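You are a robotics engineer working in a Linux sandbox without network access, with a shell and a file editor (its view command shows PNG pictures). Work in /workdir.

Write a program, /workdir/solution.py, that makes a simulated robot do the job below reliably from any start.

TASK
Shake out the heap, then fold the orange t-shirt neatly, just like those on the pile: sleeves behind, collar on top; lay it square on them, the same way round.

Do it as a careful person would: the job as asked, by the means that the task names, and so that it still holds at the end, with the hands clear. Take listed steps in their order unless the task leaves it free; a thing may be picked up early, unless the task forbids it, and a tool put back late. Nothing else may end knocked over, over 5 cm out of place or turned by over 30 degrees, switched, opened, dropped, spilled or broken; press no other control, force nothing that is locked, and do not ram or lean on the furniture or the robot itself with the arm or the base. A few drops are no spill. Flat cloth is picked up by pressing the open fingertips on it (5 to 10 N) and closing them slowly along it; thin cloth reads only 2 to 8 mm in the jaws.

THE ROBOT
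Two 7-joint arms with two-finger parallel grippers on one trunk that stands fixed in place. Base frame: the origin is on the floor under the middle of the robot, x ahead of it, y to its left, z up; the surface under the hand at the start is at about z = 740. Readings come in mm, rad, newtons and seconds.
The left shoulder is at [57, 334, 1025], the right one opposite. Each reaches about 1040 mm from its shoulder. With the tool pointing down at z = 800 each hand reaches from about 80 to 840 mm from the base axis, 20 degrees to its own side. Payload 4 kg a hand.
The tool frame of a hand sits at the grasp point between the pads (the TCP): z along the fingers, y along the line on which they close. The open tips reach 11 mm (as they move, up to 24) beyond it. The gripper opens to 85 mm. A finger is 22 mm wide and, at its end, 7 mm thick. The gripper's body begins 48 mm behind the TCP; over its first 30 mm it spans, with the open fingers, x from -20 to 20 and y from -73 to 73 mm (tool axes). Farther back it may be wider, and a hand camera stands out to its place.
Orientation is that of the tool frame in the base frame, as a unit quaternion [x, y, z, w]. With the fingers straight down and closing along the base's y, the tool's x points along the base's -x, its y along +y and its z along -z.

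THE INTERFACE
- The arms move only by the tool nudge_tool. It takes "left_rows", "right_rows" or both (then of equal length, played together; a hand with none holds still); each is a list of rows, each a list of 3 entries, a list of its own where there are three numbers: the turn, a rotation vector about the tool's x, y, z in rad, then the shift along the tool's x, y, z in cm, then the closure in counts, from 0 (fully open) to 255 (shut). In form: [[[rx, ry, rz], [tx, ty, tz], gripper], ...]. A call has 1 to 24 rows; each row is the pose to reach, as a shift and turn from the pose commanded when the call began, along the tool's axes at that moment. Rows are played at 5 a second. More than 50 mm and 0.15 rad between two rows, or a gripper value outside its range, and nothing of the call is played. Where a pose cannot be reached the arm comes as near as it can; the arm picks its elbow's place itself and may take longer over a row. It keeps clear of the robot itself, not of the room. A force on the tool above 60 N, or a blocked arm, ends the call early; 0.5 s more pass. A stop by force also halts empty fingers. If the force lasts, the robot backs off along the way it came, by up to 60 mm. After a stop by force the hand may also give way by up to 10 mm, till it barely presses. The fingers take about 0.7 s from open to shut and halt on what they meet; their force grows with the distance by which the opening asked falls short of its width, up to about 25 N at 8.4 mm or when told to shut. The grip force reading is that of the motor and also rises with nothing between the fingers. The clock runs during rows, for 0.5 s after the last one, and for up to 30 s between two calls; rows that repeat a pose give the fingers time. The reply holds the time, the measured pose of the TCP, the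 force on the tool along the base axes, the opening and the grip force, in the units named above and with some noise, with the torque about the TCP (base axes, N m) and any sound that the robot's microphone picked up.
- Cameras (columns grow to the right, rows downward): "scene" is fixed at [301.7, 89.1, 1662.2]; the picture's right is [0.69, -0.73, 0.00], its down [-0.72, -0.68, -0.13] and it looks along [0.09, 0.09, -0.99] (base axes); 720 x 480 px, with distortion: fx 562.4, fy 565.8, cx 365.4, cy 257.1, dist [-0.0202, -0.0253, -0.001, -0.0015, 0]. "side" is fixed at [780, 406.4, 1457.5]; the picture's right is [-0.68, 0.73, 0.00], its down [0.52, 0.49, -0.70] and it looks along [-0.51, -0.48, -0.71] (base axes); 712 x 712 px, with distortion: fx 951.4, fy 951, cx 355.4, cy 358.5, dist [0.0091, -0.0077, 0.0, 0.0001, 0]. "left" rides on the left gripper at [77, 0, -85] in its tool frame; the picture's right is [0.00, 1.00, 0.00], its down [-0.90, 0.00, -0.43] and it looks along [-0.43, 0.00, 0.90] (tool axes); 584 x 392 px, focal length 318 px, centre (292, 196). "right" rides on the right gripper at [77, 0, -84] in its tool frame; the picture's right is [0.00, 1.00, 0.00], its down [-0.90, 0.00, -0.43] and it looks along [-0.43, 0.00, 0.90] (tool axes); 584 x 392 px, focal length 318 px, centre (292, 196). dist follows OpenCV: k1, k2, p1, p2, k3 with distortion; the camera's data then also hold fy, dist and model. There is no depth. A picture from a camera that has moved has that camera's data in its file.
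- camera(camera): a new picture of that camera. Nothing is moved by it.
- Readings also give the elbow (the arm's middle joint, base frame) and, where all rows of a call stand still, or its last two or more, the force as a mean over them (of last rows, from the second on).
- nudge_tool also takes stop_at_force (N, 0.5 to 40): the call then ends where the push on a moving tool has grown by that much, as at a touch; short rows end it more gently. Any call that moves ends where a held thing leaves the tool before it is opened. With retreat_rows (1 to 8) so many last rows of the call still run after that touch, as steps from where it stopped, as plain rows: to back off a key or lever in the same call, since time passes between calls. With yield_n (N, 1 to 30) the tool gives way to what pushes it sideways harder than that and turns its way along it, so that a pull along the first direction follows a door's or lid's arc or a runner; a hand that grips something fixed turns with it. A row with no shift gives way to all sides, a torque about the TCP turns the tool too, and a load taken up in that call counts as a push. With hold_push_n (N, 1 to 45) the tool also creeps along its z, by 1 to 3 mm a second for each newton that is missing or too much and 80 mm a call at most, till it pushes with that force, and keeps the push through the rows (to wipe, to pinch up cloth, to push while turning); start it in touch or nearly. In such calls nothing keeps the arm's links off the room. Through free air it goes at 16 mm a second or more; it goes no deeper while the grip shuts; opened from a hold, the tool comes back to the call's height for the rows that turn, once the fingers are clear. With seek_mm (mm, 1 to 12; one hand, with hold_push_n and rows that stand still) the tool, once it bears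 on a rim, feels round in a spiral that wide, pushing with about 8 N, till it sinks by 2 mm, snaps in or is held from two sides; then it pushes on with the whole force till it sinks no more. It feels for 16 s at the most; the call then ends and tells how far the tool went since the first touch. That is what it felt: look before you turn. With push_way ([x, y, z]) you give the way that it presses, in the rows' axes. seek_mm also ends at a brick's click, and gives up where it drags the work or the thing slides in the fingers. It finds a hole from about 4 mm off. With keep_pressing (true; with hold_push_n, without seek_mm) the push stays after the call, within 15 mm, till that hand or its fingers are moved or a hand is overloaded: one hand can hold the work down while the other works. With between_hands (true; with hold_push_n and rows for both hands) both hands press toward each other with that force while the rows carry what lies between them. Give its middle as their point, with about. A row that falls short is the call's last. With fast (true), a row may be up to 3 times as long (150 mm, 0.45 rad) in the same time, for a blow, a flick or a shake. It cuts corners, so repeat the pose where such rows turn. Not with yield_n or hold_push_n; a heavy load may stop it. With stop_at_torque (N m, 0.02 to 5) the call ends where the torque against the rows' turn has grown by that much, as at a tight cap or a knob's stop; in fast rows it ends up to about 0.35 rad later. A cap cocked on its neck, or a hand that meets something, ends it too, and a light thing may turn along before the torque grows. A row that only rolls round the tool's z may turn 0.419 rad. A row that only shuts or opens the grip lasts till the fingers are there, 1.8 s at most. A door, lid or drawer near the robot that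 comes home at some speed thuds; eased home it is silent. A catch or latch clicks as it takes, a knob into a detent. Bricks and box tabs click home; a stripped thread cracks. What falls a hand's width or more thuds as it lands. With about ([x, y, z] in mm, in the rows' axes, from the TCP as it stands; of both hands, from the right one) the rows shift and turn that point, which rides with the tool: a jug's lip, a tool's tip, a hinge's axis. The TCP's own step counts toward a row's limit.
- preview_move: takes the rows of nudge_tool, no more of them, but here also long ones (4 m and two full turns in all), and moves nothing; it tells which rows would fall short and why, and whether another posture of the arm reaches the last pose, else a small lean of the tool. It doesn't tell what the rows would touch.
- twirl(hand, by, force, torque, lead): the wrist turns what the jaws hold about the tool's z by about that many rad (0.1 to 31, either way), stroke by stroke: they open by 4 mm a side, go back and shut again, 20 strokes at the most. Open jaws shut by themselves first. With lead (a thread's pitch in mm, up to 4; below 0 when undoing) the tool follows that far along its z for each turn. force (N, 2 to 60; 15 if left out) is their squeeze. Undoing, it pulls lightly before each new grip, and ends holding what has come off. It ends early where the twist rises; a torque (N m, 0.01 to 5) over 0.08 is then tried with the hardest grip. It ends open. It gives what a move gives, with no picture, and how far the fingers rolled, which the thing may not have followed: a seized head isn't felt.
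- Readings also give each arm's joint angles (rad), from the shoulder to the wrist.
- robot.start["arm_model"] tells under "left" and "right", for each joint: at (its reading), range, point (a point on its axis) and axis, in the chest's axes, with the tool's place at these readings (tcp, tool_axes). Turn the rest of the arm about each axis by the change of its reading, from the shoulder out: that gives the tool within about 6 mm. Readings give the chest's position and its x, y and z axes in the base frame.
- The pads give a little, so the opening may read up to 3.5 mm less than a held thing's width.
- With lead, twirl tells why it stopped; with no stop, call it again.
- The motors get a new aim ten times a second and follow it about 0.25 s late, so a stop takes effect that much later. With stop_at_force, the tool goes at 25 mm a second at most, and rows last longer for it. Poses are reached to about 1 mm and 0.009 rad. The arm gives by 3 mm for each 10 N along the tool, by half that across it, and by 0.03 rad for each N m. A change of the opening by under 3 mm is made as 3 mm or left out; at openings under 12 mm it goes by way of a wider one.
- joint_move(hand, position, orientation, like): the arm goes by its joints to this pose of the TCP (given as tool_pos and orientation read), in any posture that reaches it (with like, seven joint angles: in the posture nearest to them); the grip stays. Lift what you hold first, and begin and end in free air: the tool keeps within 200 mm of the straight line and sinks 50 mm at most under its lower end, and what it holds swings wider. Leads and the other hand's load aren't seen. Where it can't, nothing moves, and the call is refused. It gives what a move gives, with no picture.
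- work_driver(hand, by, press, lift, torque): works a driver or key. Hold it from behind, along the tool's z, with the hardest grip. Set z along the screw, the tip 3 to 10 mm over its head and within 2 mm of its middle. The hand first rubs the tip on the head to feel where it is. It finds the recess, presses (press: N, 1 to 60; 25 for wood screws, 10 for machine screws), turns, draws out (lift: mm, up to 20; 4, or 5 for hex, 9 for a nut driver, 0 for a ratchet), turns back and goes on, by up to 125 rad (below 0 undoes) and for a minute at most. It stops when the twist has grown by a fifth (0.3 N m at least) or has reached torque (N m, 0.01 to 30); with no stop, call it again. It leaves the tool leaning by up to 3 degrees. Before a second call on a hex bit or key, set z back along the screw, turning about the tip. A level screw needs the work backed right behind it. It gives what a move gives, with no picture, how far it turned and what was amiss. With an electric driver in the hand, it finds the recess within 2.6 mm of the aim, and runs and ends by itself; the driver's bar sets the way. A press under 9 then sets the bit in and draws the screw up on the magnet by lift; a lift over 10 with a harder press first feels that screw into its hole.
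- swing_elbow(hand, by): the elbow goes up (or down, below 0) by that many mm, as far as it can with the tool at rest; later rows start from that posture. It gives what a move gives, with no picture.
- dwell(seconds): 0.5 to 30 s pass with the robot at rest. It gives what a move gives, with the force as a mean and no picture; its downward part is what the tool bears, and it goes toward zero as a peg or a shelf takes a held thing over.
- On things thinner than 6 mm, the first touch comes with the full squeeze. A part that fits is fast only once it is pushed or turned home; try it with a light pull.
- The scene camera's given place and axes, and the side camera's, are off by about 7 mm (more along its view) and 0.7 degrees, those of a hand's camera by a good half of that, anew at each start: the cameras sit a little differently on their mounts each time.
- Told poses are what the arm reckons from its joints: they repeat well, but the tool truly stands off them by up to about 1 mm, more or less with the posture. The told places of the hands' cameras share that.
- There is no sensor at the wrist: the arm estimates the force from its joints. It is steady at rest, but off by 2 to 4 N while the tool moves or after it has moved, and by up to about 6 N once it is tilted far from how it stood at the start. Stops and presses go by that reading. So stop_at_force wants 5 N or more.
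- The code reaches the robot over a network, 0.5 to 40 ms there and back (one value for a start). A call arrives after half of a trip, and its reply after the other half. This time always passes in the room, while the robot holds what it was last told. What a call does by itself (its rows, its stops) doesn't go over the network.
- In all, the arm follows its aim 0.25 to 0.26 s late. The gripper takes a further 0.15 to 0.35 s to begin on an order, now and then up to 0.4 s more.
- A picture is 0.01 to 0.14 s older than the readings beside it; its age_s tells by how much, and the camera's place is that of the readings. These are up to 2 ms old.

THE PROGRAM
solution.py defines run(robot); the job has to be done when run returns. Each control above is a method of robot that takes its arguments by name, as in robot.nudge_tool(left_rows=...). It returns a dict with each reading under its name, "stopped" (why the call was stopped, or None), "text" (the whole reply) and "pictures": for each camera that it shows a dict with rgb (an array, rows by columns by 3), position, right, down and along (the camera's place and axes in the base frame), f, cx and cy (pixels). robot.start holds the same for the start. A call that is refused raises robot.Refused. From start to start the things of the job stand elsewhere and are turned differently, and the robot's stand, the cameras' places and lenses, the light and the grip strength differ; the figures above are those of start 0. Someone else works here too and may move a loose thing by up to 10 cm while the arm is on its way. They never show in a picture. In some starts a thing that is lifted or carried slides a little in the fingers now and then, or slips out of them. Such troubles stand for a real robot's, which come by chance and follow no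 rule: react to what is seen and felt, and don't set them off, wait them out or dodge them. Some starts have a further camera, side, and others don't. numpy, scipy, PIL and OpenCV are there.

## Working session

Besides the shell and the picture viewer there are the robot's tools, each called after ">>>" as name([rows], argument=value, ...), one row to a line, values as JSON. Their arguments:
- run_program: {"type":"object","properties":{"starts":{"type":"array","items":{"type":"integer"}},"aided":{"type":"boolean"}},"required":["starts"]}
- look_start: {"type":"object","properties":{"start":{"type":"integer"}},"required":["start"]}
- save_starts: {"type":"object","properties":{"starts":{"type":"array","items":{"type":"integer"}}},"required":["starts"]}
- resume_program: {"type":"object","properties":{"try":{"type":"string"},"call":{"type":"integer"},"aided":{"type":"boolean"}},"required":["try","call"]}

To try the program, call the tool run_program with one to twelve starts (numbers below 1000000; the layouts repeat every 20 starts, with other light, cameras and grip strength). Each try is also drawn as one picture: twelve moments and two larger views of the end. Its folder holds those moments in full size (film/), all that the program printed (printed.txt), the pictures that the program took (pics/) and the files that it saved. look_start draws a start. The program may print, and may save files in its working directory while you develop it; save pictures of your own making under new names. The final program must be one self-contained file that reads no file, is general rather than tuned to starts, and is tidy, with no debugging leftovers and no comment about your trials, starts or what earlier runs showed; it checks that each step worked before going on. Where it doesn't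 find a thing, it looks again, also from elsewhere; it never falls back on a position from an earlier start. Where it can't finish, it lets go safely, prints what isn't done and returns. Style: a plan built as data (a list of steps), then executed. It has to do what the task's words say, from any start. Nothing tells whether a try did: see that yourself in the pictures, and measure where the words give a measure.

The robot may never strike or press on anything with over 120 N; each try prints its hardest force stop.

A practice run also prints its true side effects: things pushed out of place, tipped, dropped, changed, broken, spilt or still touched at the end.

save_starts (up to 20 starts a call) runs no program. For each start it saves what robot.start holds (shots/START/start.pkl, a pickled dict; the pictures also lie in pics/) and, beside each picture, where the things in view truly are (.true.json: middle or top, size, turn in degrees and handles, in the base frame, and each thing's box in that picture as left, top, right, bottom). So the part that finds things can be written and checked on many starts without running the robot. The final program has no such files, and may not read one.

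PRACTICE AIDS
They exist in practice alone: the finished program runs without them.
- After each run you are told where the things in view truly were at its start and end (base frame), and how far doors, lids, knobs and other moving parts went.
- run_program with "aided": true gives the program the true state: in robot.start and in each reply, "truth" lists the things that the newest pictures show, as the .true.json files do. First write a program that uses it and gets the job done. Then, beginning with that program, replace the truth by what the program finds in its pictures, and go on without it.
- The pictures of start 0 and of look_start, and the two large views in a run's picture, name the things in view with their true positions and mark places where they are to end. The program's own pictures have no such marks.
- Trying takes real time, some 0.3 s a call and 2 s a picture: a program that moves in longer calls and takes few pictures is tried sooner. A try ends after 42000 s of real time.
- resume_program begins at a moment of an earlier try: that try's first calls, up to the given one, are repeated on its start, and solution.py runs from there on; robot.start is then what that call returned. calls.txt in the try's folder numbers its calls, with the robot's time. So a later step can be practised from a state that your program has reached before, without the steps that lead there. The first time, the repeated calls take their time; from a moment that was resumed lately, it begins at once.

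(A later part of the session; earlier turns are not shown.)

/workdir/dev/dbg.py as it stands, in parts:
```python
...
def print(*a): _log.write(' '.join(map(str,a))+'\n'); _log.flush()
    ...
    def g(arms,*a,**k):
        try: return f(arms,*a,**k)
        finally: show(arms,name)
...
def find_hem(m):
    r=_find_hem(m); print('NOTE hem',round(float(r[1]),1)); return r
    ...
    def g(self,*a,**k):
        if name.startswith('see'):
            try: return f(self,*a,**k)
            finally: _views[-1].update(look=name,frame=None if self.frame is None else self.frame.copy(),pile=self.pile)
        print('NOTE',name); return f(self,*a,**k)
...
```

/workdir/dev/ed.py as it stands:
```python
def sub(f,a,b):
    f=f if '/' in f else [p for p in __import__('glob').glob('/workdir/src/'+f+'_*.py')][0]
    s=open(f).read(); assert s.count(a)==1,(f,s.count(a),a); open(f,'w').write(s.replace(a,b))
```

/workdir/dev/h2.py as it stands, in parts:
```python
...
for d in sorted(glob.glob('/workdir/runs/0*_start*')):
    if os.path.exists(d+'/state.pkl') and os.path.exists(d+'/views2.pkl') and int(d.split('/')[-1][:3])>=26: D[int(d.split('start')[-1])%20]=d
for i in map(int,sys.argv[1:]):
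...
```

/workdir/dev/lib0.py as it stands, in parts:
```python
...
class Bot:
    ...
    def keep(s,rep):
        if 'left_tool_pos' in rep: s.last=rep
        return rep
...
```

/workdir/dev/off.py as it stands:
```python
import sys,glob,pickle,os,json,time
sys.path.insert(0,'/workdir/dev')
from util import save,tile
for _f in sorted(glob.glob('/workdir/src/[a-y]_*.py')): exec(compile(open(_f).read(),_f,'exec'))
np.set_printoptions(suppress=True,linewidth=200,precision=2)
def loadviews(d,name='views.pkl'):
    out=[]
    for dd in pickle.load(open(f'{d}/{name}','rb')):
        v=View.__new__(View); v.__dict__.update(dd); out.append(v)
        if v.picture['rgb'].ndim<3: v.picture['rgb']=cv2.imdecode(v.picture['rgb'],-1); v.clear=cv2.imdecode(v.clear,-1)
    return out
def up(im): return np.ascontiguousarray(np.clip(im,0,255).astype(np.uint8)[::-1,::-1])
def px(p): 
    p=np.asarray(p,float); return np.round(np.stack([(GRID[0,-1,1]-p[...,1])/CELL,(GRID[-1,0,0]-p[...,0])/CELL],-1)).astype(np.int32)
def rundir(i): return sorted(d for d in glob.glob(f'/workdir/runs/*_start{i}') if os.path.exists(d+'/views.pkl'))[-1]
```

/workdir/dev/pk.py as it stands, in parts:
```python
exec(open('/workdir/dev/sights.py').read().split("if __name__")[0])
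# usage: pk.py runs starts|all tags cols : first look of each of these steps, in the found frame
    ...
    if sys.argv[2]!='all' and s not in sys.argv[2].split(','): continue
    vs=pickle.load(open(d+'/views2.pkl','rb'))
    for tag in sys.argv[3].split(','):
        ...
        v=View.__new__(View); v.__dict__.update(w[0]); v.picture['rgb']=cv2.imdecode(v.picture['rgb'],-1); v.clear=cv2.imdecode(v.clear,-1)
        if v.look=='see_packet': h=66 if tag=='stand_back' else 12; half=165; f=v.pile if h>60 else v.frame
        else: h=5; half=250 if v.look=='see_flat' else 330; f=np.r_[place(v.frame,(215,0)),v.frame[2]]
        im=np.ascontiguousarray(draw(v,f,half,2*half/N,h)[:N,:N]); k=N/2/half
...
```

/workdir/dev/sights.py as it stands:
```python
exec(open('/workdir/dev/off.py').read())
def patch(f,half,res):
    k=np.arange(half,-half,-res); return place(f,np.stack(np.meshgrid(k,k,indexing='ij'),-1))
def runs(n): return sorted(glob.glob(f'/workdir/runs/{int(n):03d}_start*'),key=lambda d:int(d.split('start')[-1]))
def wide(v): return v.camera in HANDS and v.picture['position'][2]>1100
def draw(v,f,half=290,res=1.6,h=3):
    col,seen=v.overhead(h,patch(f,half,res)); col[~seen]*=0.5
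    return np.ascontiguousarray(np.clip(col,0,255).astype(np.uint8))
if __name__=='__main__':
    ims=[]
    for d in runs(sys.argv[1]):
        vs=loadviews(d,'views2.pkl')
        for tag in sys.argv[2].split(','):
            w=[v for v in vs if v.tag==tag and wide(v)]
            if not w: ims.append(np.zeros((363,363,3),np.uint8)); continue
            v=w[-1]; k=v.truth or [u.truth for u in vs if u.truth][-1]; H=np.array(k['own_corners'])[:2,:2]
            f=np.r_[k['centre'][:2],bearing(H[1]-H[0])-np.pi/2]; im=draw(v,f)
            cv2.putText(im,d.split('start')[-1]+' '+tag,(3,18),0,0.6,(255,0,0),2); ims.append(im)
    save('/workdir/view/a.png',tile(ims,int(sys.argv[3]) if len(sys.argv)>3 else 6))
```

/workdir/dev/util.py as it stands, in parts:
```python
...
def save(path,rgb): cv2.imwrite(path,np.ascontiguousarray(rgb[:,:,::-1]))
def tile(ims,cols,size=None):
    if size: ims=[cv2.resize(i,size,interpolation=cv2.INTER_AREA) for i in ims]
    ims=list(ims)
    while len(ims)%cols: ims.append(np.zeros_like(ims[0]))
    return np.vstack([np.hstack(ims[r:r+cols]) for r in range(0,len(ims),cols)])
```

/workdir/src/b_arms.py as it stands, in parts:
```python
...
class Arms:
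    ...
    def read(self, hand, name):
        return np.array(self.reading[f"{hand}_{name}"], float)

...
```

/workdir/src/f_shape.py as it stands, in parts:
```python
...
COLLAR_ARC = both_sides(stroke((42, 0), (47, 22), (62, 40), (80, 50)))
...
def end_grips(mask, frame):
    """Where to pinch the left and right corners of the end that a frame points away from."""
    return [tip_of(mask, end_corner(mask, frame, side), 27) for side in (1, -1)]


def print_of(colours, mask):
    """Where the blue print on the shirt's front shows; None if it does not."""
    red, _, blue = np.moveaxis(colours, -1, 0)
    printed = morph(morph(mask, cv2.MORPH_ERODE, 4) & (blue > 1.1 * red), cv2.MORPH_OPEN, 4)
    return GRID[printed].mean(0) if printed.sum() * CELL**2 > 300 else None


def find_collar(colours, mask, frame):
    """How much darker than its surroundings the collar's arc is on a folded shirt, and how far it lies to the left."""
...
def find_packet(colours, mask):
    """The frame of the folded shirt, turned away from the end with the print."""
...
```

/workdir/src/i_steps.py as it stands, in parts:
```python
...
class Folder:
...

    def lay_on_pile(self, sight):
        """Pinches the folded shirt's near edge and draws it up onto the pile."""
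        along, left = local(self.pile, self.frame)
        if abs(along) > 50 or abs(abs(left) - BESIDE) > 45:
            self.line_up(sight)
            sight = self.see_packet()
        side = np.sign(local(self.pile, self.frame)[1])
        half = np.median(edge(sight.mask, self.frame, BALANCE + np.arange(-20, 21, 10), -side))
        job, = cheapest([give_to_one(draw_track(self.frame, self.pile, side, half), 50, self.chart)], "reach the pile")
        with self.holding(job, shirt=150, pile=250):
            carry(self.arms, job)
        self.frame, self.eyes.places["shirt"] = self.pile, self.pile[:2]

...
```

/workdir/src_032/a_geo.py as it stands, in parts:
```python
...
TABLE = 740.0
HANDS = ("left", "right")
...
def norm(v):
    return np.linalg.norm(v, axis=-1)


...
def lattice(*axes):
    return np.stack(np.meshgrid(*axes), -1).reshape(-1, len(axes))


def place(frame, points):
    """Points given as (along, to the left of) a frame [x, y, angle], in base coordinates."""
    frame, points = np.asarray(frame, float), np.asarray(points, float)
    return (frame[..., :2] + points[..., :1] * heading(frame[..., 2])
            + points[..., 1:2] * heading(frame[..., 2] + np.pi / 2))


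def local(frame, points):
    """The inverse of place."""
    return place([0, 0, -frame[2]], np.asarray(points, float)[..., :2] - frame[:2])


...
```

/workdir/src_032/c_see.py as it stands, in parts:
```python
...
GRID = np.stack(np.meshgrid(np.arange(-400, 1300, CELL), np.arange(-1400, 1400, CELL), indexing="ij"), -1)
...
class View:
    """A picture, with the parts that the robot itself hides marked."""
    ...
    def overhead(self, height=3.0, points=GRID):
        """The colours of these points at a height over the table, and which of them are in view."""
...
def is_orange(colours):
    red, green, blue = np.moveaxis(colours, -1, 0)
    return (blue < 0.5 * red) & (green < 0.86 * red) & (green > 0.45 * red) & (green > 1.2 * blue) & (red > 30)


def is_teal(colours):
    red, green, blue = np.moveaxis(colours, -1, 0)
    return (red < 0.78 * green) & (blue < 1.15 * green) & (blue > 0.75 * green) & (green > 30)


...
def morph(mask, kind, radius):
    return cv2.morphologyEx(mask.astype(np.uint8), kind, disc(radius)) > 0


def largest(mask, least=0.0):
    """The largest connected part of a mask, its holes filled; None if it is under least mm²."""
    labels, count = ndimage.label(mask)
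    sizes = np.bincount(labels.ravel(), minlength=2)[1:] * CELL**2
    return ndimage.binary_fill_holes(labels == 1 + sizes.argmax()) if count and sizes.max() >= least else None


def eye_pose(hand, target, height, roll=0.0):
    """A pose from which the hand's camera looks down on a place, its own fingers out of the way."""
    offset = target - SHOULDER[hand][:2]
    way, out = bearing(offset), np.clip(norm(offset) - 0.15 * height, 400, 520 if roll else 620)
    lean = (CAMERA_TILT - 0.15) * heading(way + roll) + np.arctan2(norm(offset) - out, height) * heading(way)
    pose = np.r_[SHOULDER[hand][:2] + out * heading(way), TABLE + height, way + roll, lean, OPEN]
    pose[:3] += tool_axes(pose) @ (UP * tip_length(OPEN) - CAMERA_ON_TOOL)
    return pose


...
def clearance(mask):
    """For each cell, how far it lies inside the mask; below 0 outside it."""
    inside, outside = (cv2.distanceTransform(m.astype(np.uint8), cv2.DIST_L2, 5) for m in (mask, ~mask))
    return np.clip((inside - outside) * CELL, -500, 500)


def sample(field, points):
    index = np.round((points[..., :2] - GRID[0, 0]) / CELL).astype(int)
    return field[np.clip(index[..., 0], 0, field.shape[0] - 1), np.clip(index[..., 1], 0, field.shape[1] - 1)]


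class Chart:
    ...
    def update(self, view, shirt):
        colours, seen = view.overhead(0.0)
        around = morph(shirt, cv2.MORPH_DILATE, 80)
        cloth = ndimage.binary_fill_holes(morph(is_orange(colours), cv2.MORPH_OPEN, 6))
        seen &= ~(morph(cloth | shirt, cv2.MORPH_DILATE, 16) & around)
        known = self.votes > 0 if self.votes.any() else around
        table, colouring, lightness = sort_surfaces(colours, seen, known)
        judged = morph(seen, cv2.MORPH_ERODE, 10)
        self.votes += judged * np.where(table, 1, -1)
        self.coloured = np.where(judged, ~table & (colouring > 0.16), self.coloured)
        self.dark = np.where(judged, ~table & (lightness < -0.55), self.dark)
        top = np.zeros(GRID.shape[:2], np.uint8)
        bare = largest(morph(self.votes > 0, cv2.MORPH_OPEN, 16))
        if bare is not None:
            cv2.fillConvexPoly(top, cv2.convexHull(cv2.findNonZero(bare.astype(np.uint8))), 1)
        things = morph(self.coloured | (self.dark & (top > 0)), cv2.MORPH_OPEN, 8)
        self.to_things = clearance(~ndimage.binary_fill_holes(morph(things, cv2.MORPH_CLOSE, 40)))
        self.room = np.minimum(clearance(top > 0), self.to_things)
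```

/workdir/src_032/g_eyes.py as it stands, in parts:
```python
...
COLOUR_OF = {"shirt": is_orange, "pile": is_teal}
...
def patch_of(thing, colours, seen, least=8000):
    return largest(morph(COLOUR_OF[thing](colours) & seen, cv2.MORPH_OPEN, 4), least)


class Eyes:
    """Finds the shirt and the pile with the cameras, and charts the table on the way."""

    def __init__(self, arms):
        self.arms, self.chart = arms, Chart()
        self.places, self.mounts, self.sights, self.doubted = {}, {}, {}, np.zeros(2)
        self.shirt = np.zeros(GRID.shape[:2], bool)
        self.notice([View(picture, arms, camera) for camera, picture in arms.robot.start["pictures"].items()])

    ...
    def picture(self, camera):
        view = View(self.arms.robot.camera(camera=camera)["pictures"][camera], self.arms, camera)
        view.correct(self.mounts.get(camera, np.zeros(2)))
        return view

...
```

```bash
cd /workdir && cat > /tmp/t.py <<'E'
exec(open('/workdir/dev/sights.py').read().split("if __name__")[0])
vs=loadviews('/workdir/runs/033_start82','views2.pkl')
i=[k for k,v in enumerate(vs) if v.tag=='line_up'][0]
f=[v for v in vs[:i] if v.look=='see_flat'][-1].frame
ims=[]
for v in vs[i-3:i+1]:
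    k=v.truth; print(v.tag,v.camera,local(f,k['own_corners']).round().ravel(),np.array(k['own_corners'])[:,2],local(f,k['neck']).round(),k['neck'][2])
    ims.append(v.picture['rgb'])
save('/workdir/view/a.png',tile(ims[1:],3))
for s in (82,88,94):
    d=f'/workdir/runs/033_start{s}'; vs=loadviews(d,'views2.pkl'); st=pickle.load(open(d+'/state.pkl','rb'))
    for v in [v for v in vs if v.tag=='spread' and v.look][:4]:
        m=patch_of('shirt',*v.overhead()); hem,_=find_hem(m); g=np.array(end_grips(m,hem)); print(s,v.frame,g.round().ravel(),local(v.frame,g).round().ravel(),sample(st[1],g))
E
python /tmp/t.py
```

```text
fold_in_half left [  7. -27.   3.  27. 306.  31. 321. -59.] [756. 761. 758. 761.] [423.  -1.] 742.0
fold_in_half left [  7. -27.   3.  27. 306.  31. 321. -59.] [756. 761. 758. 761.] [423.  -1.] 742.0
fold_in_half right [  7. -27.   3.  27. 306.  31. 321. -59.] [756. 761. 758. 761.] [423.  -1.] 742.0
line_up left [ -0. -25.  -5.  25. -32.  34. -25. -64.] [748. 748. 744. 741.] [-13.  -1.] 773.0
82 [450.07 103.9    0.07] [590. 217. 631. -66.] [ 147.  103.  168. -182.] [123.54  -2.8 ]
82 [946.   120.     3.14] [690. 227. 707. -56.] [ 256. -107.  239.  176.] [129.97  36.36]
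82 [960.   120.     3.14] [629. 232. 663. -51.] [ 331. -112.  297.  171.] [116.    21.58]
82 [946.   120.     3.14] [611. 234. 639. -46.] [ 335. -114.  307.  166.] [111.88  18.39]
88 [ 760.   -226.      2.37] [ 560. -289.  782. -102.] [ 100.  184.   71. -105.] [ 14.  286.8]
88 [ 774.   -226.      8.59] [716. 114. 473. -56.] [ 291. -184.  328.  110.] [ 84.   236.66]
88 [ 760.   -226.      8.59] [ 428. -235.  666. -321.] [215. 252.  -8. 133.] [95.54 42.34]
88 [ 760.  -186.     8.8] [552. 130. 369. -91.] [ 354. -133.  372.  152.] [ 70.   241.01]
94 [ 314.32 -488.84   -0.07] [ 429. -389.  438. -677.] [ 107.  108.  136. -179.] [111.05  17.18]
94 [ 784.92 -496.77    3.07] [ 507. -368.  520. -657.] [ 286. -109.  253.  178.] [121.97  39.54]
```

View /workdir/view/a.png

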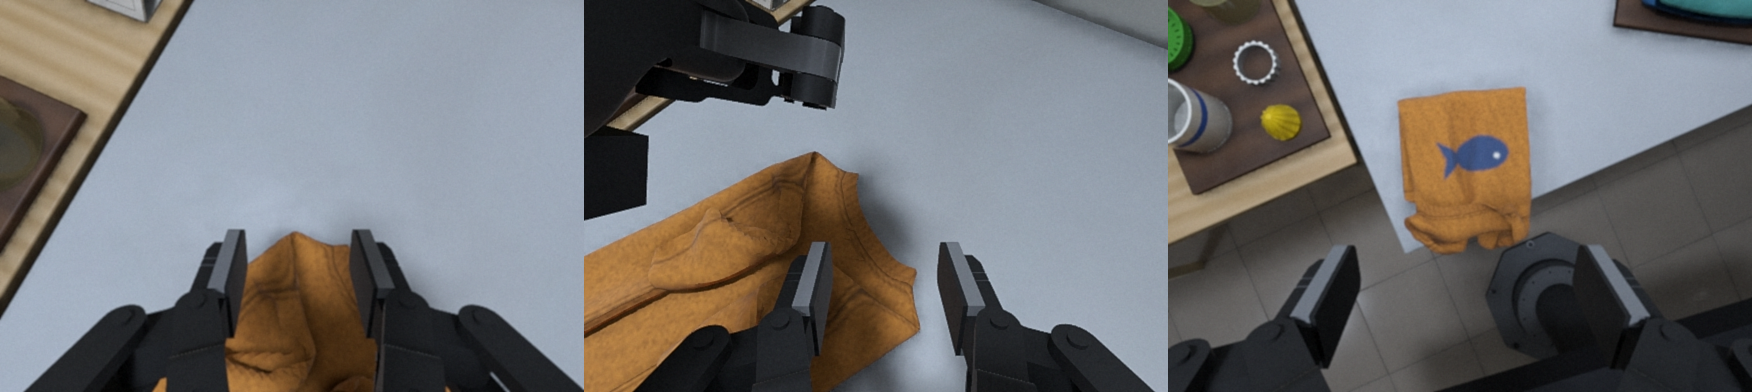

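```bash
cd /workdir && cat > dev/h3.py <<'E'
exec(open('/workdir/dev/sights.py').read().split("if __name__")[0])
# collects packet views (crop in the found frame) for offline study
out=[]
for n in sys.argv[1].split(','):
  for d in runs(n):
    vs=pickle.load(open(d+'/views2.pkl','rb'))
    for i,dd in enumerate(vs):
        new='look' in dd
        if new and dd['look']!='see_packet': continue
        if not new and not (dd['tag'] in ('inspect','line_up','lay_on_pile') and dd['camera'] in HANDS and dd['tip'][2]-TABLE>220): continue
        if not dd['truth']: continue
        k=dd['truth']
        if norm(dd['tip'][:2]-k['centre'][:2])>330: continue
        out.append((d[-11:].replace('_start',':'),dd))
pickle.dump(out,open('/workdir/view/packets.pkl','wb')); print(len(out))
E
python dev/h3.py 29,30,31,33; cat > dev/h4.py <<'E'
exec(open('/workdir/dev/sights.py').read().split("if __name__")[0])
R=[]
for name,dd in pickle.load(open('/workdir/view/packets.pkl','rb')):
    v=View.__new__(View); v.__dict__.update(dd); v.picture['rgb']=cv2.imdecode(v.picture['rgb'],-1); v.clear=cv2.imdecode(v.clear,-1); k=v.truth
    h=66 if k['centre'][2]>790 else 12; col,seen=v.overhead(h); m=patch_of('shirt',col,seen)
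    if m is None or (morph(m,cv2.MORPH_DILATE,4)&~seen).any(): continue
    try: f=find_packet(col,m)
    except Untidy: 
        inn=morph(morph(m,cv2.MORPH_CLOSE,20),cv2.MORPH_ERODE,4); r=(col[...,2]/col[...,0])[inn]; print(name,v.tag,'no print',m.sum()*4,inn.sum()*4,np.percentile(r,[50,94,96,98,99.5])); continue
    c,off=find_collar(col,m,f); t=local(f,k['neck']); p=local(f,print_of(col,m))
    R.append((c,off,*t,*p))
    if abs(off-t[1])>9 or c<0.02: print(name,v.tag,round(c,3),off,t.round(),p.round())
R=np.array(R); print(len(R)); print(np.percentile(R*[100,1,1,1,1,1],[0,5,25,50,75,95,100],axis=0).round(1)); print(np.std(R[:,1]-R[:,3]))
E
python dev/h4.py
```

```text
162Traceback (most recent call last):
  File "/workdir/dev/h4.py", line 4, in <module>
    v=View.__new__(View); v.__dict__.update(dd); v.picture['rgb']=cv2.imdecode(v.picture['rgb'],-1); v.clear=cv2.imdecode(v.clear,-1); k=v.truth
                                                                  ~~~~~~~~~~~~^^^^^^^^^^^^^^^^^^^^^
cv2.error: OpenCV(4.12.0) /io/opencv/modules/imgcodecs/src/loadsave.cpp:1268: error: (-215:Assertion failed) buf.checkVector(1, CV_8U) > 0 in function 'imdecode_'
```

```bash
cd /workdir && cat >> dev/off.py <<'E'
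def asview(dd):
    v=View.__new__(View); v.__dict__.update(dd); v.picture=dict(v.picture)
    if v.picture['rgb'].ndim<3: v.picture['rgb']=cv2.imdecode(v.picture['rgb'],-1); v.clear=cv2.imdecode(v.clear,-1)
    return v
E
sed -i 's/v=View.__new__(View); v.__dict__.update(dd); .*; k=v.truth/v=asview(dd); k=v.truth/' dev/h4.py; python dev/h4.py
```

```text
029:49 line_up 0.027 -22.0 [101.  -6.] [-66.   2.]
029:49 line_up 0.035 26.0 [103.  -9.] [-70.   4.]
029:49 lay_on_pile 0.032 26.0 [103.  -8.] [-70.   4.]
029:49 inspect no print 40764 37532 [0.32 0.36 0.36 0.38 0.41]
029:50 line_up 0.025 30.0 [85. 12.] [-69.  27.]
029:50 lay_on_pile 0.022 -14.0 [83. 11.] [-69.  25.]
029:50 inspect no print 59856 55872 [0.37 0.42 0.43 0.45 0.55]
029:53 line_up 0.027 28.0 [98. -6.] [-74.  16.]
029:53 line_up 0.034 24.0 [98. -8.] [-71.   9.]
029:53 lay_on_pile 0.03 24.0 [98. -8.] [-72.   8.]
029:53 inspect 0.028 20.0 [101.  -4.] [-67.   5.]
029:57 line_up 0.04 6.0 [ 93. -12.] [-61.   4.]
029:57 inspect 0.027 4.0 [-62. 123.] [-48. -46.]
030:63 line_up 0.041 6.0 [107.  -4.] [-63.   8.]
030:63 line_up 0.019 30.0 [96. -5.] [-53.   5.]
030:63 line_up 0.025 30.0 [99. -5.] [-54.   6.]
030:63 lay_on_pile 0.024 30.0 [99. -5.] [-53.   7.]
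030:66 line_up 0.044 30.0 [75. -7.] [-58.  11.]
030:66 lay_on_pile 0.037 6.0 [111.  -7.] [-61.   8.]
030:66 inspect 0.047 4.0 [99. -6.] [-59.  -1.]
030:70 line_up no print 30892 28672 [0.42 0.5  0.52 0.58 1.52]
030:70 line_up 0.047 10.0 [107.  19.] [-63.  22.]
033:82 line_up 0.04 30.0 [40. -9.] [-23.  19.]
033:82 lay_on_pile 0.039 24.0 [ 40. -10.] [-23.  18.]
033:82 stand_back 0.016 -20.0 [68. 37.] [-33.   7.]
033:82 line_up 0.029 12.0 [ 88. -13.] [-56.   7.]
033:82 line_up 0.023 8.0 [110.  -2.] [-55.  10.]
033:82 stand_back 0.02 4.0 [99. -3.] [-53.   8.]
033:85 stand_back 0.04 2.0 [105.  -8.] [-55.   0.]
033:87 line_up no print 33016 30328 [0.37 0.43 0.44 0.45 0.77]
033:87 line_up 0.034 6.0 [107.  -3.] [-62.   2.]
033:88 line_up 0.031 -28.0 [100.  -9.] [-55. -11.]
033:88 line_up 0.038 -4.0 [108.  12.] [-65.   9.]
033:88 lay_on_pile 0.034 -2.0 [107.  12.] [-65.   9.]
033:88 stand_back 0.035 -6.0 [105.  10.] [-63.   7.]
033:90 line_up no print 31800 28928 [0.37 0.42 0.43 0.63 1.76]
133
[[  1.6 -28.  -61.5 -24.5 -79.8 -46.4]
 [  2.3 -18.   72.3 -19.  -73.9  -7.9]
 [  3.5  -6.   99.2  -8.4 -68.3   0.4]
 [  4.2   0.  104.3  -3.5 -65.3   6.6]
 [  4.9   8.  107.4   3.  -60.7  10.2]
 [  5.9  28.  114.1  19.8 -47.7  23.8]
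 [  6.6  30.  122.2 122.6 -22.9  31.9]]
16.460071665766176
```

```bash
cd /workdir && python - <<'E'
exec(open('dev/ed.py').read())
sub('c','''def is_teal(colours):''','''def is_blue(colours):
    return colours[..., 2] > 1.1 * colours[..., 0]


def is_teal(colours):''')
sub('f','''    red, _, blue = np.moveaxis(colours, -1, 0)
    printed = morph(morph(mask, cv2.MORPH_ERODE, 4) & (blue > 1.1 * red), cv2.MORPH_OPEN, 4)''','''    printed = morph(morph(mask, cv2.MORPH_ERODE, 4) & is_blue(colours), cv2.MORPH_OPEN, 4)''')
sub('g','''    return largest(morph(COLOUR_OF[thing](colours) & seen, cv2.MORPH_OPEN, 4), least)''','''    """The largest patch of a thing's colour; a print that it all but encloses belongs to it."""
    mask = largest(morph(COLOUR_OF[thing](colours) & seen, cv2.MORPH_OPEN, 4), least)
    if mask is None:
        return None
    ring = morph(mask, cv2.MORPH_DILATE, 14)
    return mask | morph(ndimage.binary_fill_holes(ring) & ~ring, cv2.MORPH_DILATE, 22)''')
E
cat > dev/h4.py <<'E'
exec(open('/workdir/dev/sights.py').read().split("if __name__")[0])
R=[]; ims=[]
for name,dd in pickle.load(open('/workdir/view/packets.pkl','rb')):
    v=asview(dd); k=v.truth
    h=66 if k['centre'][2]>790 else 12; col,seen=v.overhead(h); m=patch_of('shirt',col,seen)
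    if m is None or (morph(m,cv2.MORPH_DILATE,4)&~seen).any(): continue
    m0=largest(morph(is_orange(col)&seen,cv2.MORPH_OPEN,4))
    if (m&~m0).sum() or print_of(col,m) is None:
        c=np.argwhere(m).mean(0).astype(int); s=np.s_[c[0]-80:c[0]+80,c[1]-80:c[1]+80]
        ims+=[up(col[s]),up(np.dstack([m0[s],m[s],is_blue(col[s])])*255.)]; print(name,v.tag,print_of(col,m) is None)
save('/workdir/view/a.png',tile(ims,6,(240,240)))
E
python dev/h4.py
```

```text
029:49 inspect True
029:50 inspect True
030:70 line_up False
033:87 line_up True
033:90 line_up False
```

View /workdir/view/a.png

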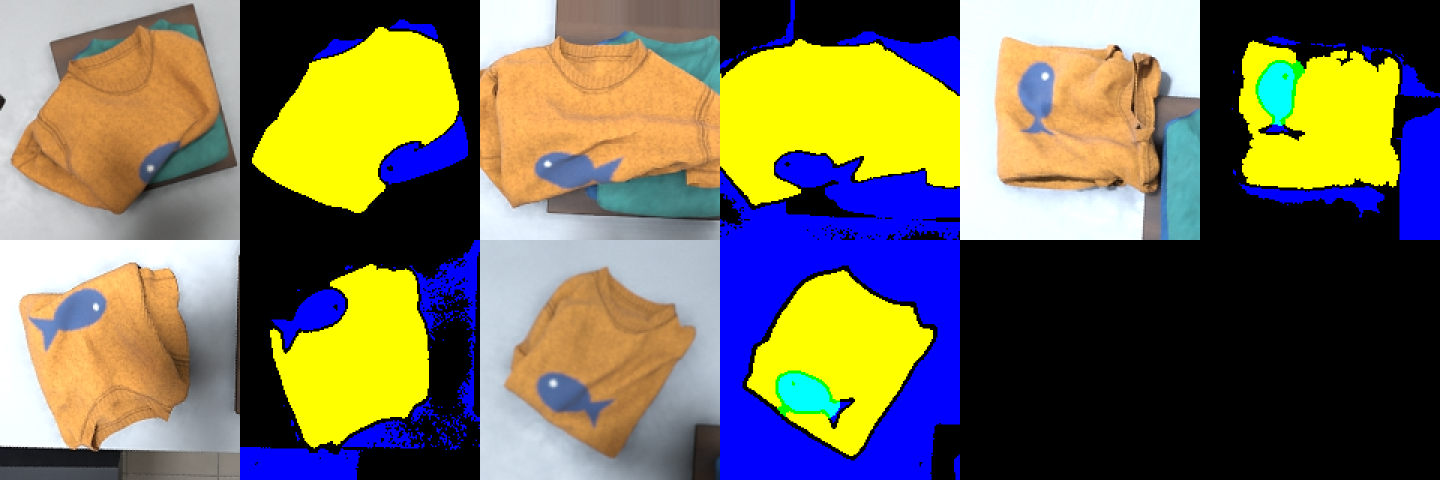

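```bash
cd /workdir && cat > dev/h5.py <<'E'
exec(open('/workdir/dev/sights.py').read().split("if __name__")[0])
R=[]; done=set(); keep=[]
for d in sorted(glob.glob('/workdir/runs/0*_start*/views2.pkl'))[::-1]:
    s=d.split('start')[-1].split('/')[0]
    if (s,'left') in done and (s,'right') in done: continue
    for dd in pickle.load(open(d,'rb')):
        if dd.get('camera') in HANDS and dd['truth'] and (s,dd['camera']) not in done and dd['tag'] in ('fold_side','fold_in_half','fold_first','fold_second','line_up') and dd['picture']['position'][2]>1150:
            v=asview(dd); c=np.array(v.truth['centre'][:2]); col,seen=v.overhead(5,c+np.stack(np.meshgrid(*[np.arange(-60,60,2.)]*2),-1))
            if not seen.all(): continue
            done.add((s,v.camera)); m=np.median(col.reshape(-1,3),0); r=(col[...,2]/col[...,0]).ravel()
            R.append((int(s),m[0],m[1]/m[0],m[2]/m[0],np.percentile(r[r<0.8],95)/(m[2]/m[0]))); keep.append((s,dd))
pickle.dump(keep,open('/workdir/view/cams.pkl','wb'))
R=np.array(R); print(len(R)); print(np.percentile(R[:,1:],[0,5,25,50,75,95,100],axis=0)); print(R[np.argsort(-R[:,3])[:6]]); print(R[np.argsort(-R[:,2])[:3]])
E
python dev/h5.py
```

```text
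50
[[181.     0.63   0.28   1.01]
 [190.45   0.65   0.31   1.02]
 [209.     0.68   0.35   1.03]
 [226.     0.7    0.37   1.04]
 [239.75   0.72   0.38   1.06]
 [254.55   0.75   0.41   1.19]
 [256.     0.75   0.42   1.35]]
[[ 63.   190.     0.71   0.42   1.17]
 [ 70.   254.     0.75   0.41   1.04]
 [ 76.   236.     0.75   0.41   1.02]
 [ 85.   217.     0.72   0.41   1.03]
 [ 89.   244.     0.75   0.41   1.04]
 [ 76.   220.     0.75   0.4    1.04]]
[[ 89.   244.     0.75   0.41   1.04]
 [ 76.   220.     0.75   0.4    1.04]
 [ 70.   254.     0.75   0.41   1.04]]
```

```bash
cd /workdir && cat > /tmp/t.py <<'E'
exec(open('/workdir/dev/sights.py').read().split("if __name__")[0])
import matplotlib; matplotlib.use('Agg'); import matplotlib.pyplot as plt
E
python /tmp/t.py; cat > /tmp/t.py <<'E'
exec(open('/workdir/dev/sights.py').read().split("if __name__")[0])
ims=[]; L=[(n,dd) for n,dd in pickle.load(open('/workdir/view/packets.pkl','rb'))]+pickle.load(open('/workdir/view/cams.pkl','rb'))
res=[]
for name,dd in L:
    v=asview(dd); c=np.array(v.truth['centre'][:2]); col,seen=v.overhead(12,c+np.stack(np.meshgrid(*[np.arange(-300,300,2.)]*2),-1))
    r,g,b=np.moveaxis(col,-1,0); m=largest(morph(is_orange(col)&seen,cv2.MORPH_OPEN,4))
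    if m is None: continue
    o=(b<np.interp(r,[235,255],[0.5,0.63])*r)&(g<0.86*r)&(g>0.45*r)&(g>np.interp(r,[235,255],[1.2,1.4])*b)&(r>30)
    m2=largest(morph(o&seen,cv2.MORPH_OPEN,4)); gain=morph(m2&~m,cv2.MORPH_OPEN,2).sum()
    res.append((gain,name,col,m,m2,o))
res.sort(key=lambda x:-x[0]); print([(x[0],x[1]) for x in res[:12]])
for gain,name,col,m,m2,o in res[:9]: ims+=[up(col),up(np.dstack([m,m2,o])*255.)]
save('/workdir/view/a.png',tile(ims,6,(270,270)))
E
python /tmp/t.py
```

```text
[(np.int64(1568), '030:70'), (np.int64(47), '030:70'), (np.int64(44), '029:52'), (np.int64(11), '033:87'), (np.int64(11), '033:87'), (np.int64(5), '029:50'), (np.int64(0), '029:49'), (np.int64(0), '029:49'), (np.int64(0), '029:49'), (np.int64(0), '029:49'), (np.int64(0), '029:49'), (np.int64(0), '029:49')]Traceback (most recent call last):
  File "/tmp/t.py", line 2, in <module>
    import matplotlib; matplotlib.use('Agg'); import matplotlib.pyplot as plt
    ^^^^^^^^^^^^^^^^^
ModuleNotFoundError: No module named 'matplotlib'
```

View /workdir/view/a.png

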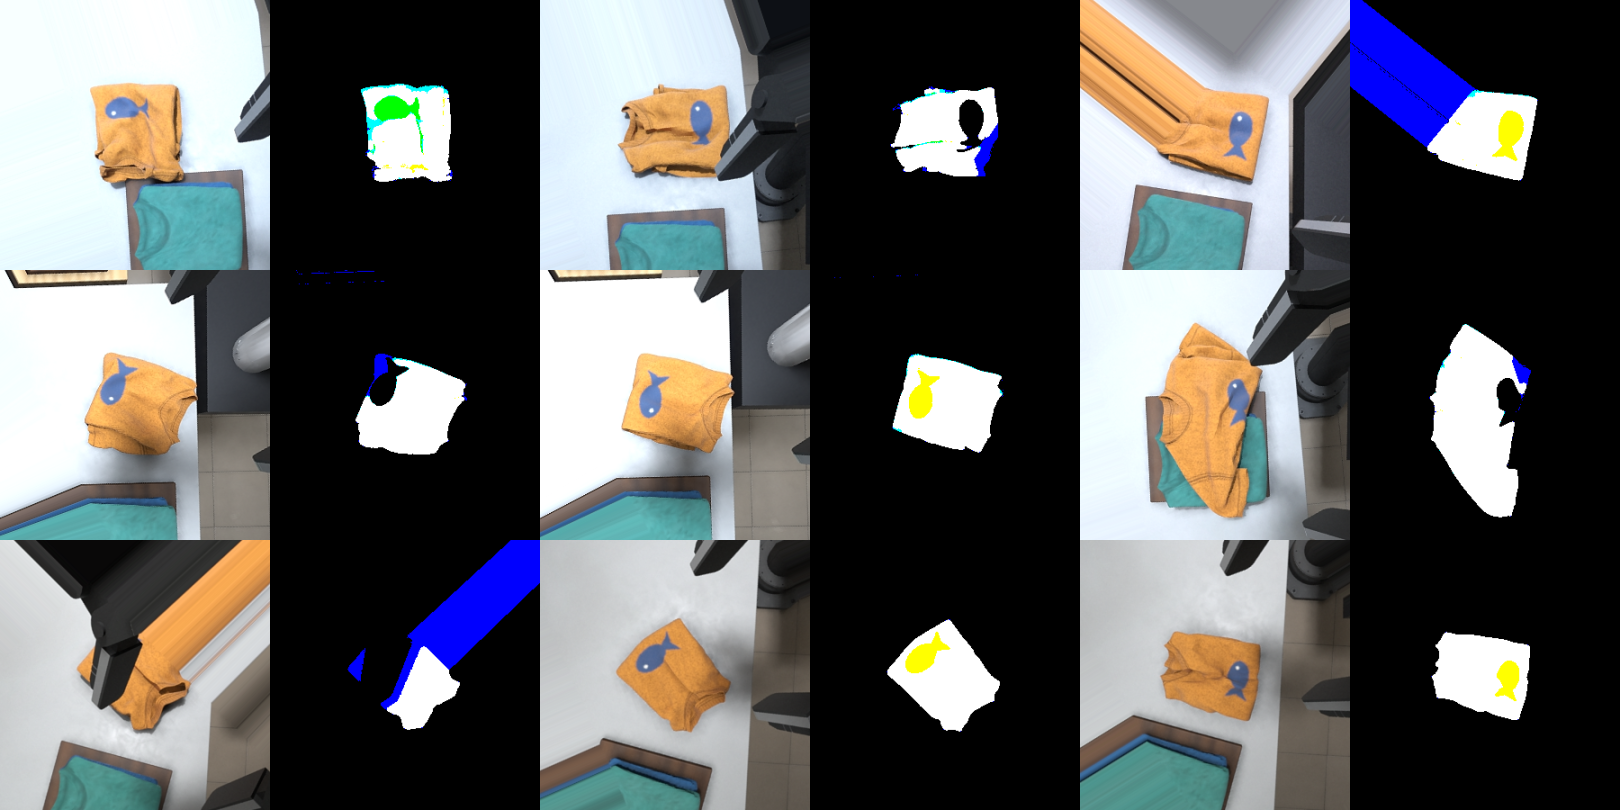

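```bash
cd /workdir && python - <<'E'
exec(open('dev/ed.py').read())
sub('c','''    return (blue < 0.5 * red) & (green < 0.86 * red)''','''    palest = np.interp(red, (225, 255), (0.5, 0.62))
    return (blue < palest * red) & (green < 0.86 * red)''')
sub('c','''    return colours[..., 2] > 1.1 * colours[..., 0]''','''    red, green, blue = np.moveaxis(colours, -1, 0)
    return (blue > 1.25 * red) & (blue > 1.15 * green)''')
s=open('src/g_eyes.py').read()
a=s.index('    """The largest patch of a thing'); b=s.index('class Eyes')
s=s[:a]+'''    """The largest patch of a thing's colour, with any print on it."""
    mask = largest(morph(COLOUR_OF[thing](colours) & seen, cv2.MORPH_OPEN, 4), least)
    if mask is None or thing != "shirt":
        return mask
    hull = convex(mask)
    printed = morph(is_blue(colours) & hull, cv2.MORPH_OPEN, 8)
    return ndimage.binary_fill_holes(mask | (morph(printed, cv2.MORPH_DILATE, 14) & hull))


'''+s[b:]
open('src/g_eyes.py','w').write(s)
sub('c','''def eye_pose(''','''def convex(mask):
    filled = np.zeros(mask.shape, np.uint8)
    return cv2.fillConvexPoly(filled, cv2.convexHull(cv2.findNonZero(mask.astype(np.uint8))), 1) > 0


def eye_pose(''')
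sub('c','''        top = np.zeros(GRID.shape[:2], np.uint8)
        bare = largest(morph(self.votes > 0, cv2.MORPH_OPEN, 16))
        if bare is not None:
            cv2.fillConvexPoly(top, cv2.convexHull(cv2.findNonZero(bare.astype(np.uint8))), 1)
        things = morph(self.coloured | (self.dark & (top > 0)), cv2.MORPH_OPEN, 8)''','''        bare = largest(morph(self.votes > 0, cv2.MORPH_OPEN, 16))
        top = np.zeros_like(seen) if bare is None else convex(bare)
        things = morph(self.coloured | (self.dark & top), cv2.MORPH_OPEN, 8)''')
sub('c','clearance(top > 0)','clearance(top)')
E
cat > dev/h4.py <<'E'
exec(open('/workdir/dev/sights.py').read().split("if __name__")[0])
R=[]; ims=[]; B=[]; D=[]
for name,dd in pickle.load(open('/workdir/view/packets.pkl','rb')):
    v=asview(dd); k=v.truth
    h=66 if k['centre'][2]>790 else 12; col,seen=v.overhead(h); m=patch_of('shirt',col,seen)
    if m is None or (morph(m,cv2.MORPH_DILATE,4)&~seen).any(): continue
    if print_of(col,m) is None: print(name,v.tag,'no print'); continue
    p=morph(m&(col[...,2]>1.05*col[...,0]),cv2.MORPH_ERODE,6); c=np.median(col[p],0); t=np.median(col[morph(m,cv2.MORPH_DILATE,30)&~m],0); B.append((c[2]/c[0],c[2]/c[1],*((t[2]/t[0],t[2]/t[1]) if h<20 else (1,1))))
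    f=find_packet(col,m); D.append((name,v.tag,f,k,col[tuple(slice(int(x)-110,int(x)+110) for x in (f[:2]-GRID[0,0])/2)].copy(),np.packbits(m)))
pickle.dump(D,open('/workdir/view/D.pkl','wb'))
print(np.percentile(B,[0,5,50,95,100],axis=0))
E
python dev/h4.py
```

```text
[[1.45 1.3  0.7  0.82]
 [1.57 1.34 0.94 0.97]
 [1.83 1.44 1.05 1.03]
 [2.07 1.54 1.17 1.09]
 [2.34 1.61 1.19 1.15]]
```

```bash
cd /workdir && sed -i 's/(blue > 1.25 \* red) & (blue > 1.15 \* green)/(blue > 1.3 * red) \& (blue > 1.18 * green)/' src/c_see.py && cat > dev/h6.py <<'E'
exec(open('/workdir/dev/sights.py').read().split("if __name__")[0])
R=[]; N=[]
for name,tag,f,k,crop,m in pickle.load(open('/workdir/view/D.pkl','rb')):
    m=np.unpackbits(m)[:GRID[...,0].size].reshape(GRID.shape[:2])>0; col=np.ones(GRID.shape[:2]+(3,),np.float32)*100
    col[tuple(slice(int(x)-110,int(x)+110) for x in (f[:2]-GRID[0,0])/2)]=crop
    t=local(f,k['neck']); p=local(f,print_of(col,m)); top=local(f,GRID[m])[:,0].max()
    shade=np.log(col.mean(-1)+1); dip=cv2.GaussianBlur(shade,(0,0),4.0)-cv2.GaussianBlur(shade,(0,0),1.0)
    w=morph(m,cv2.MORPH_ERODE,2).astype(np.float32); dip2=cv2.GaussianBlur(shade*w,(0,0),3.0)/np.maximum(cv2.GaussianBlur(w,(0,0),3.0),1e-3)-cv2.GaussianBlur(shade,(0,0),1.0)
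    shifts=lattice(np.arange(-20,21,2.0),np.arange(-30,31,2.0)); row=[]
    for D,clip,pr in ((dip*m,0.08,0),(dip*m,0.08,0.0005),(dip2*w,0.08,0),(dip2*w,0.04,0),(dip2*w,0.04,0.0002),(dip2*w,0.04,0.0003)):
        c=sample(np.clip(D,-clip,clip),place(f,COLLAR_ARC+shifts[:,None])).mean(-1); i=(c-pr*abs(shifts[:,1])).argmax(); row.append(shifts[i,1]-t[1])
    R.append(row+[100*c[i],top-p[0],t[0],t[1]]); N.append(name+tag)
R=np.array(R); good=R[:,-2]>85
print(np.percentile(np.abs(R[good,:6]),[50,75,90,95,100],axis=0)); print(np.percentile(R[good,6:],[0,5,50,95,100],axis=0))
for n,r in zip(N,R):
    if r[-2]<=85 or abs(r[4])>12 or abs(r[-1])>20: print(n,r.round())
E
python dev/h6.py
```

```text
[[ 3.91  3.75  3.85  3.68  3.49  3.44]
 [ 7.14  6.23  7.14  6.36  5.85  5.59]
 [17.27  9.3  15.54 12.29 12.13  9.27]
 [32.37 10.97 24.92 24.   16.23 16.08]
 [35.02 17.38 35.02 35.02 35.02 35.02]]
[[  1.03 163.97  85.46 -26.42]
 [  1.54 166.19  93.93 -19.73]
 [  2.81 177.69 104.69  -3.95]
 [  3.71 188.43 114.5   16.96]
 [  3.95 196.24 122.3   24.68]]
029:49line_up [ 35.  -7.  35.  -7.  15.  15.   2. 179. 103.  -9.]
029:49inspect [ -4.  -4.  -4.  -4.  -4.  -4.   4. 166.  88. -26.]
029:50line_up [  5.   5.   5.   5.   5.   5.   3. 190.  83.  23.]
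029:50line_up [ 15. -25.  15.  15.  -3.  -3.   1. 184.  83.  11.]
029:50lay_on_pile [-25. -25.  -1.  -1.  -1.  -1.   1. 185.  83.   9.]
029:50inspect [-68. -68. -68. -66. -66. -66.   1. 255.   3.  78.]
029:52line_up [ -3.  -3.  -3.  -3.  -3.  -3.   2. 176.  64. -13.]
029:52line_up [  1.   3.   1.   1.   1.   1.   2. 177.  85.  -7.]
029:52lay_on_pile [  2.   4.   2.  -0.  -0.  -0.   2. 178.  85.  -8.]
029:52inspect [ -4.  -4.  -4.  -4.  -4.  -4.   4. 180. 101. -22.]
029:53line_up [ 34.  -0.  -0.  18.  18.  18.   2. 189.  98.  -6.]
029:53line_up [ 32.   4.  32.  32.  32.  32.   2. 184.  98.  -8.]
029:53inspect [ 24.   8.  24.  24.  24.  24.   2. 177. 101.  -4.]
029:56line_up [ -3.  -5.  -3.  -5.  -5.  -5.   3. 191. 112.  25.]
029:56line_up [ -8.  -8.  -8.  -6.  -6.  -6.   4. 187. 105.  24.]
029:57line_up [ 19.  17.  19.  19.  19.  19.   3. 169.  93. -13.]
029:57inspect [-119. -119. -127. -127. -127. -127.    1.  166.  -61.  123.]
030:63line_up [ 35.   9.  35.  35.  35.  -3.   1. 165.  99.  -5.]
030:63lay_on_pile [ 35.   5.  35.  35.  35.  35.   2. 164.  99.  -5.]
030:66line_up [ 37.   9.  35.   9.   9.   9.   2. 167.  75.  -7.]
030:66lay_on_pile [ 13.  13.  13.  13.  13.  13.   2. 177. 111.  -7.]
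030:70line_up [ -7.  -9.  -7.  -9.  -9.  -9.   2. 165.  81.  17.]
030:70line_up [ -0. -12.  -0.  -0.  -0.  -0.   3. 167.  63.  20.]
030:70lay_on_pile [ -6. -10. -12.  -6. -12. -12.   2. 177. 104.  12.]
030:70inspect [ -3.  -3.  -3.  -3.  -3.  -3.   3. 179. 122.  21.]
030:76line_up [  4.   4.   4.   2.   2.   2.   3. 186. 105. -24.]
030:76line_up [  3.   3.   3.   1.   1.   1.   4. 177. 109. -21.]
030:76lay_on_pile [  3.   3.   3.   3.   3.   3.   3. 177. 107. -21.]
033:82line_up [  7.   7.   7.   1.   7.   7.   1. 133.  44.  -5.]
033:82line_up [ 39.   7.  33.  35.   7.   7.   2. 135.  40.  -9.]
033:82lay_on_pile [ 34.  34.  34.  34.  10.  10.   2. 134.  40. -10.]
033:82stand_back [-57. -57. -57. -57. -57. -57.   1. 157.  68.  37.]
033:82line_up [ 25.  13.  25.  25.  15.  15.   2. 175.  88. -13.]
033:86line_up [  4.   4.   4.  -0.  -0.  -0.   2. 183.  79.  -2.]
033:88line_up [-16. -16. -16. -16. -16. -16.   2. 179. 108.  12.]
033:88lay_on_pile [-14. -14.   4.   4. -16. -16.   2. 179. 107.  12.]
033:88stand_back [-16.  -8. -16. -16. -16.  -8.   2. 176. 105.  10.]
033:94stand_back [ -2.  -2.  -2.  -2.  -2.  -2.   3. 175.  98. -22.]
```

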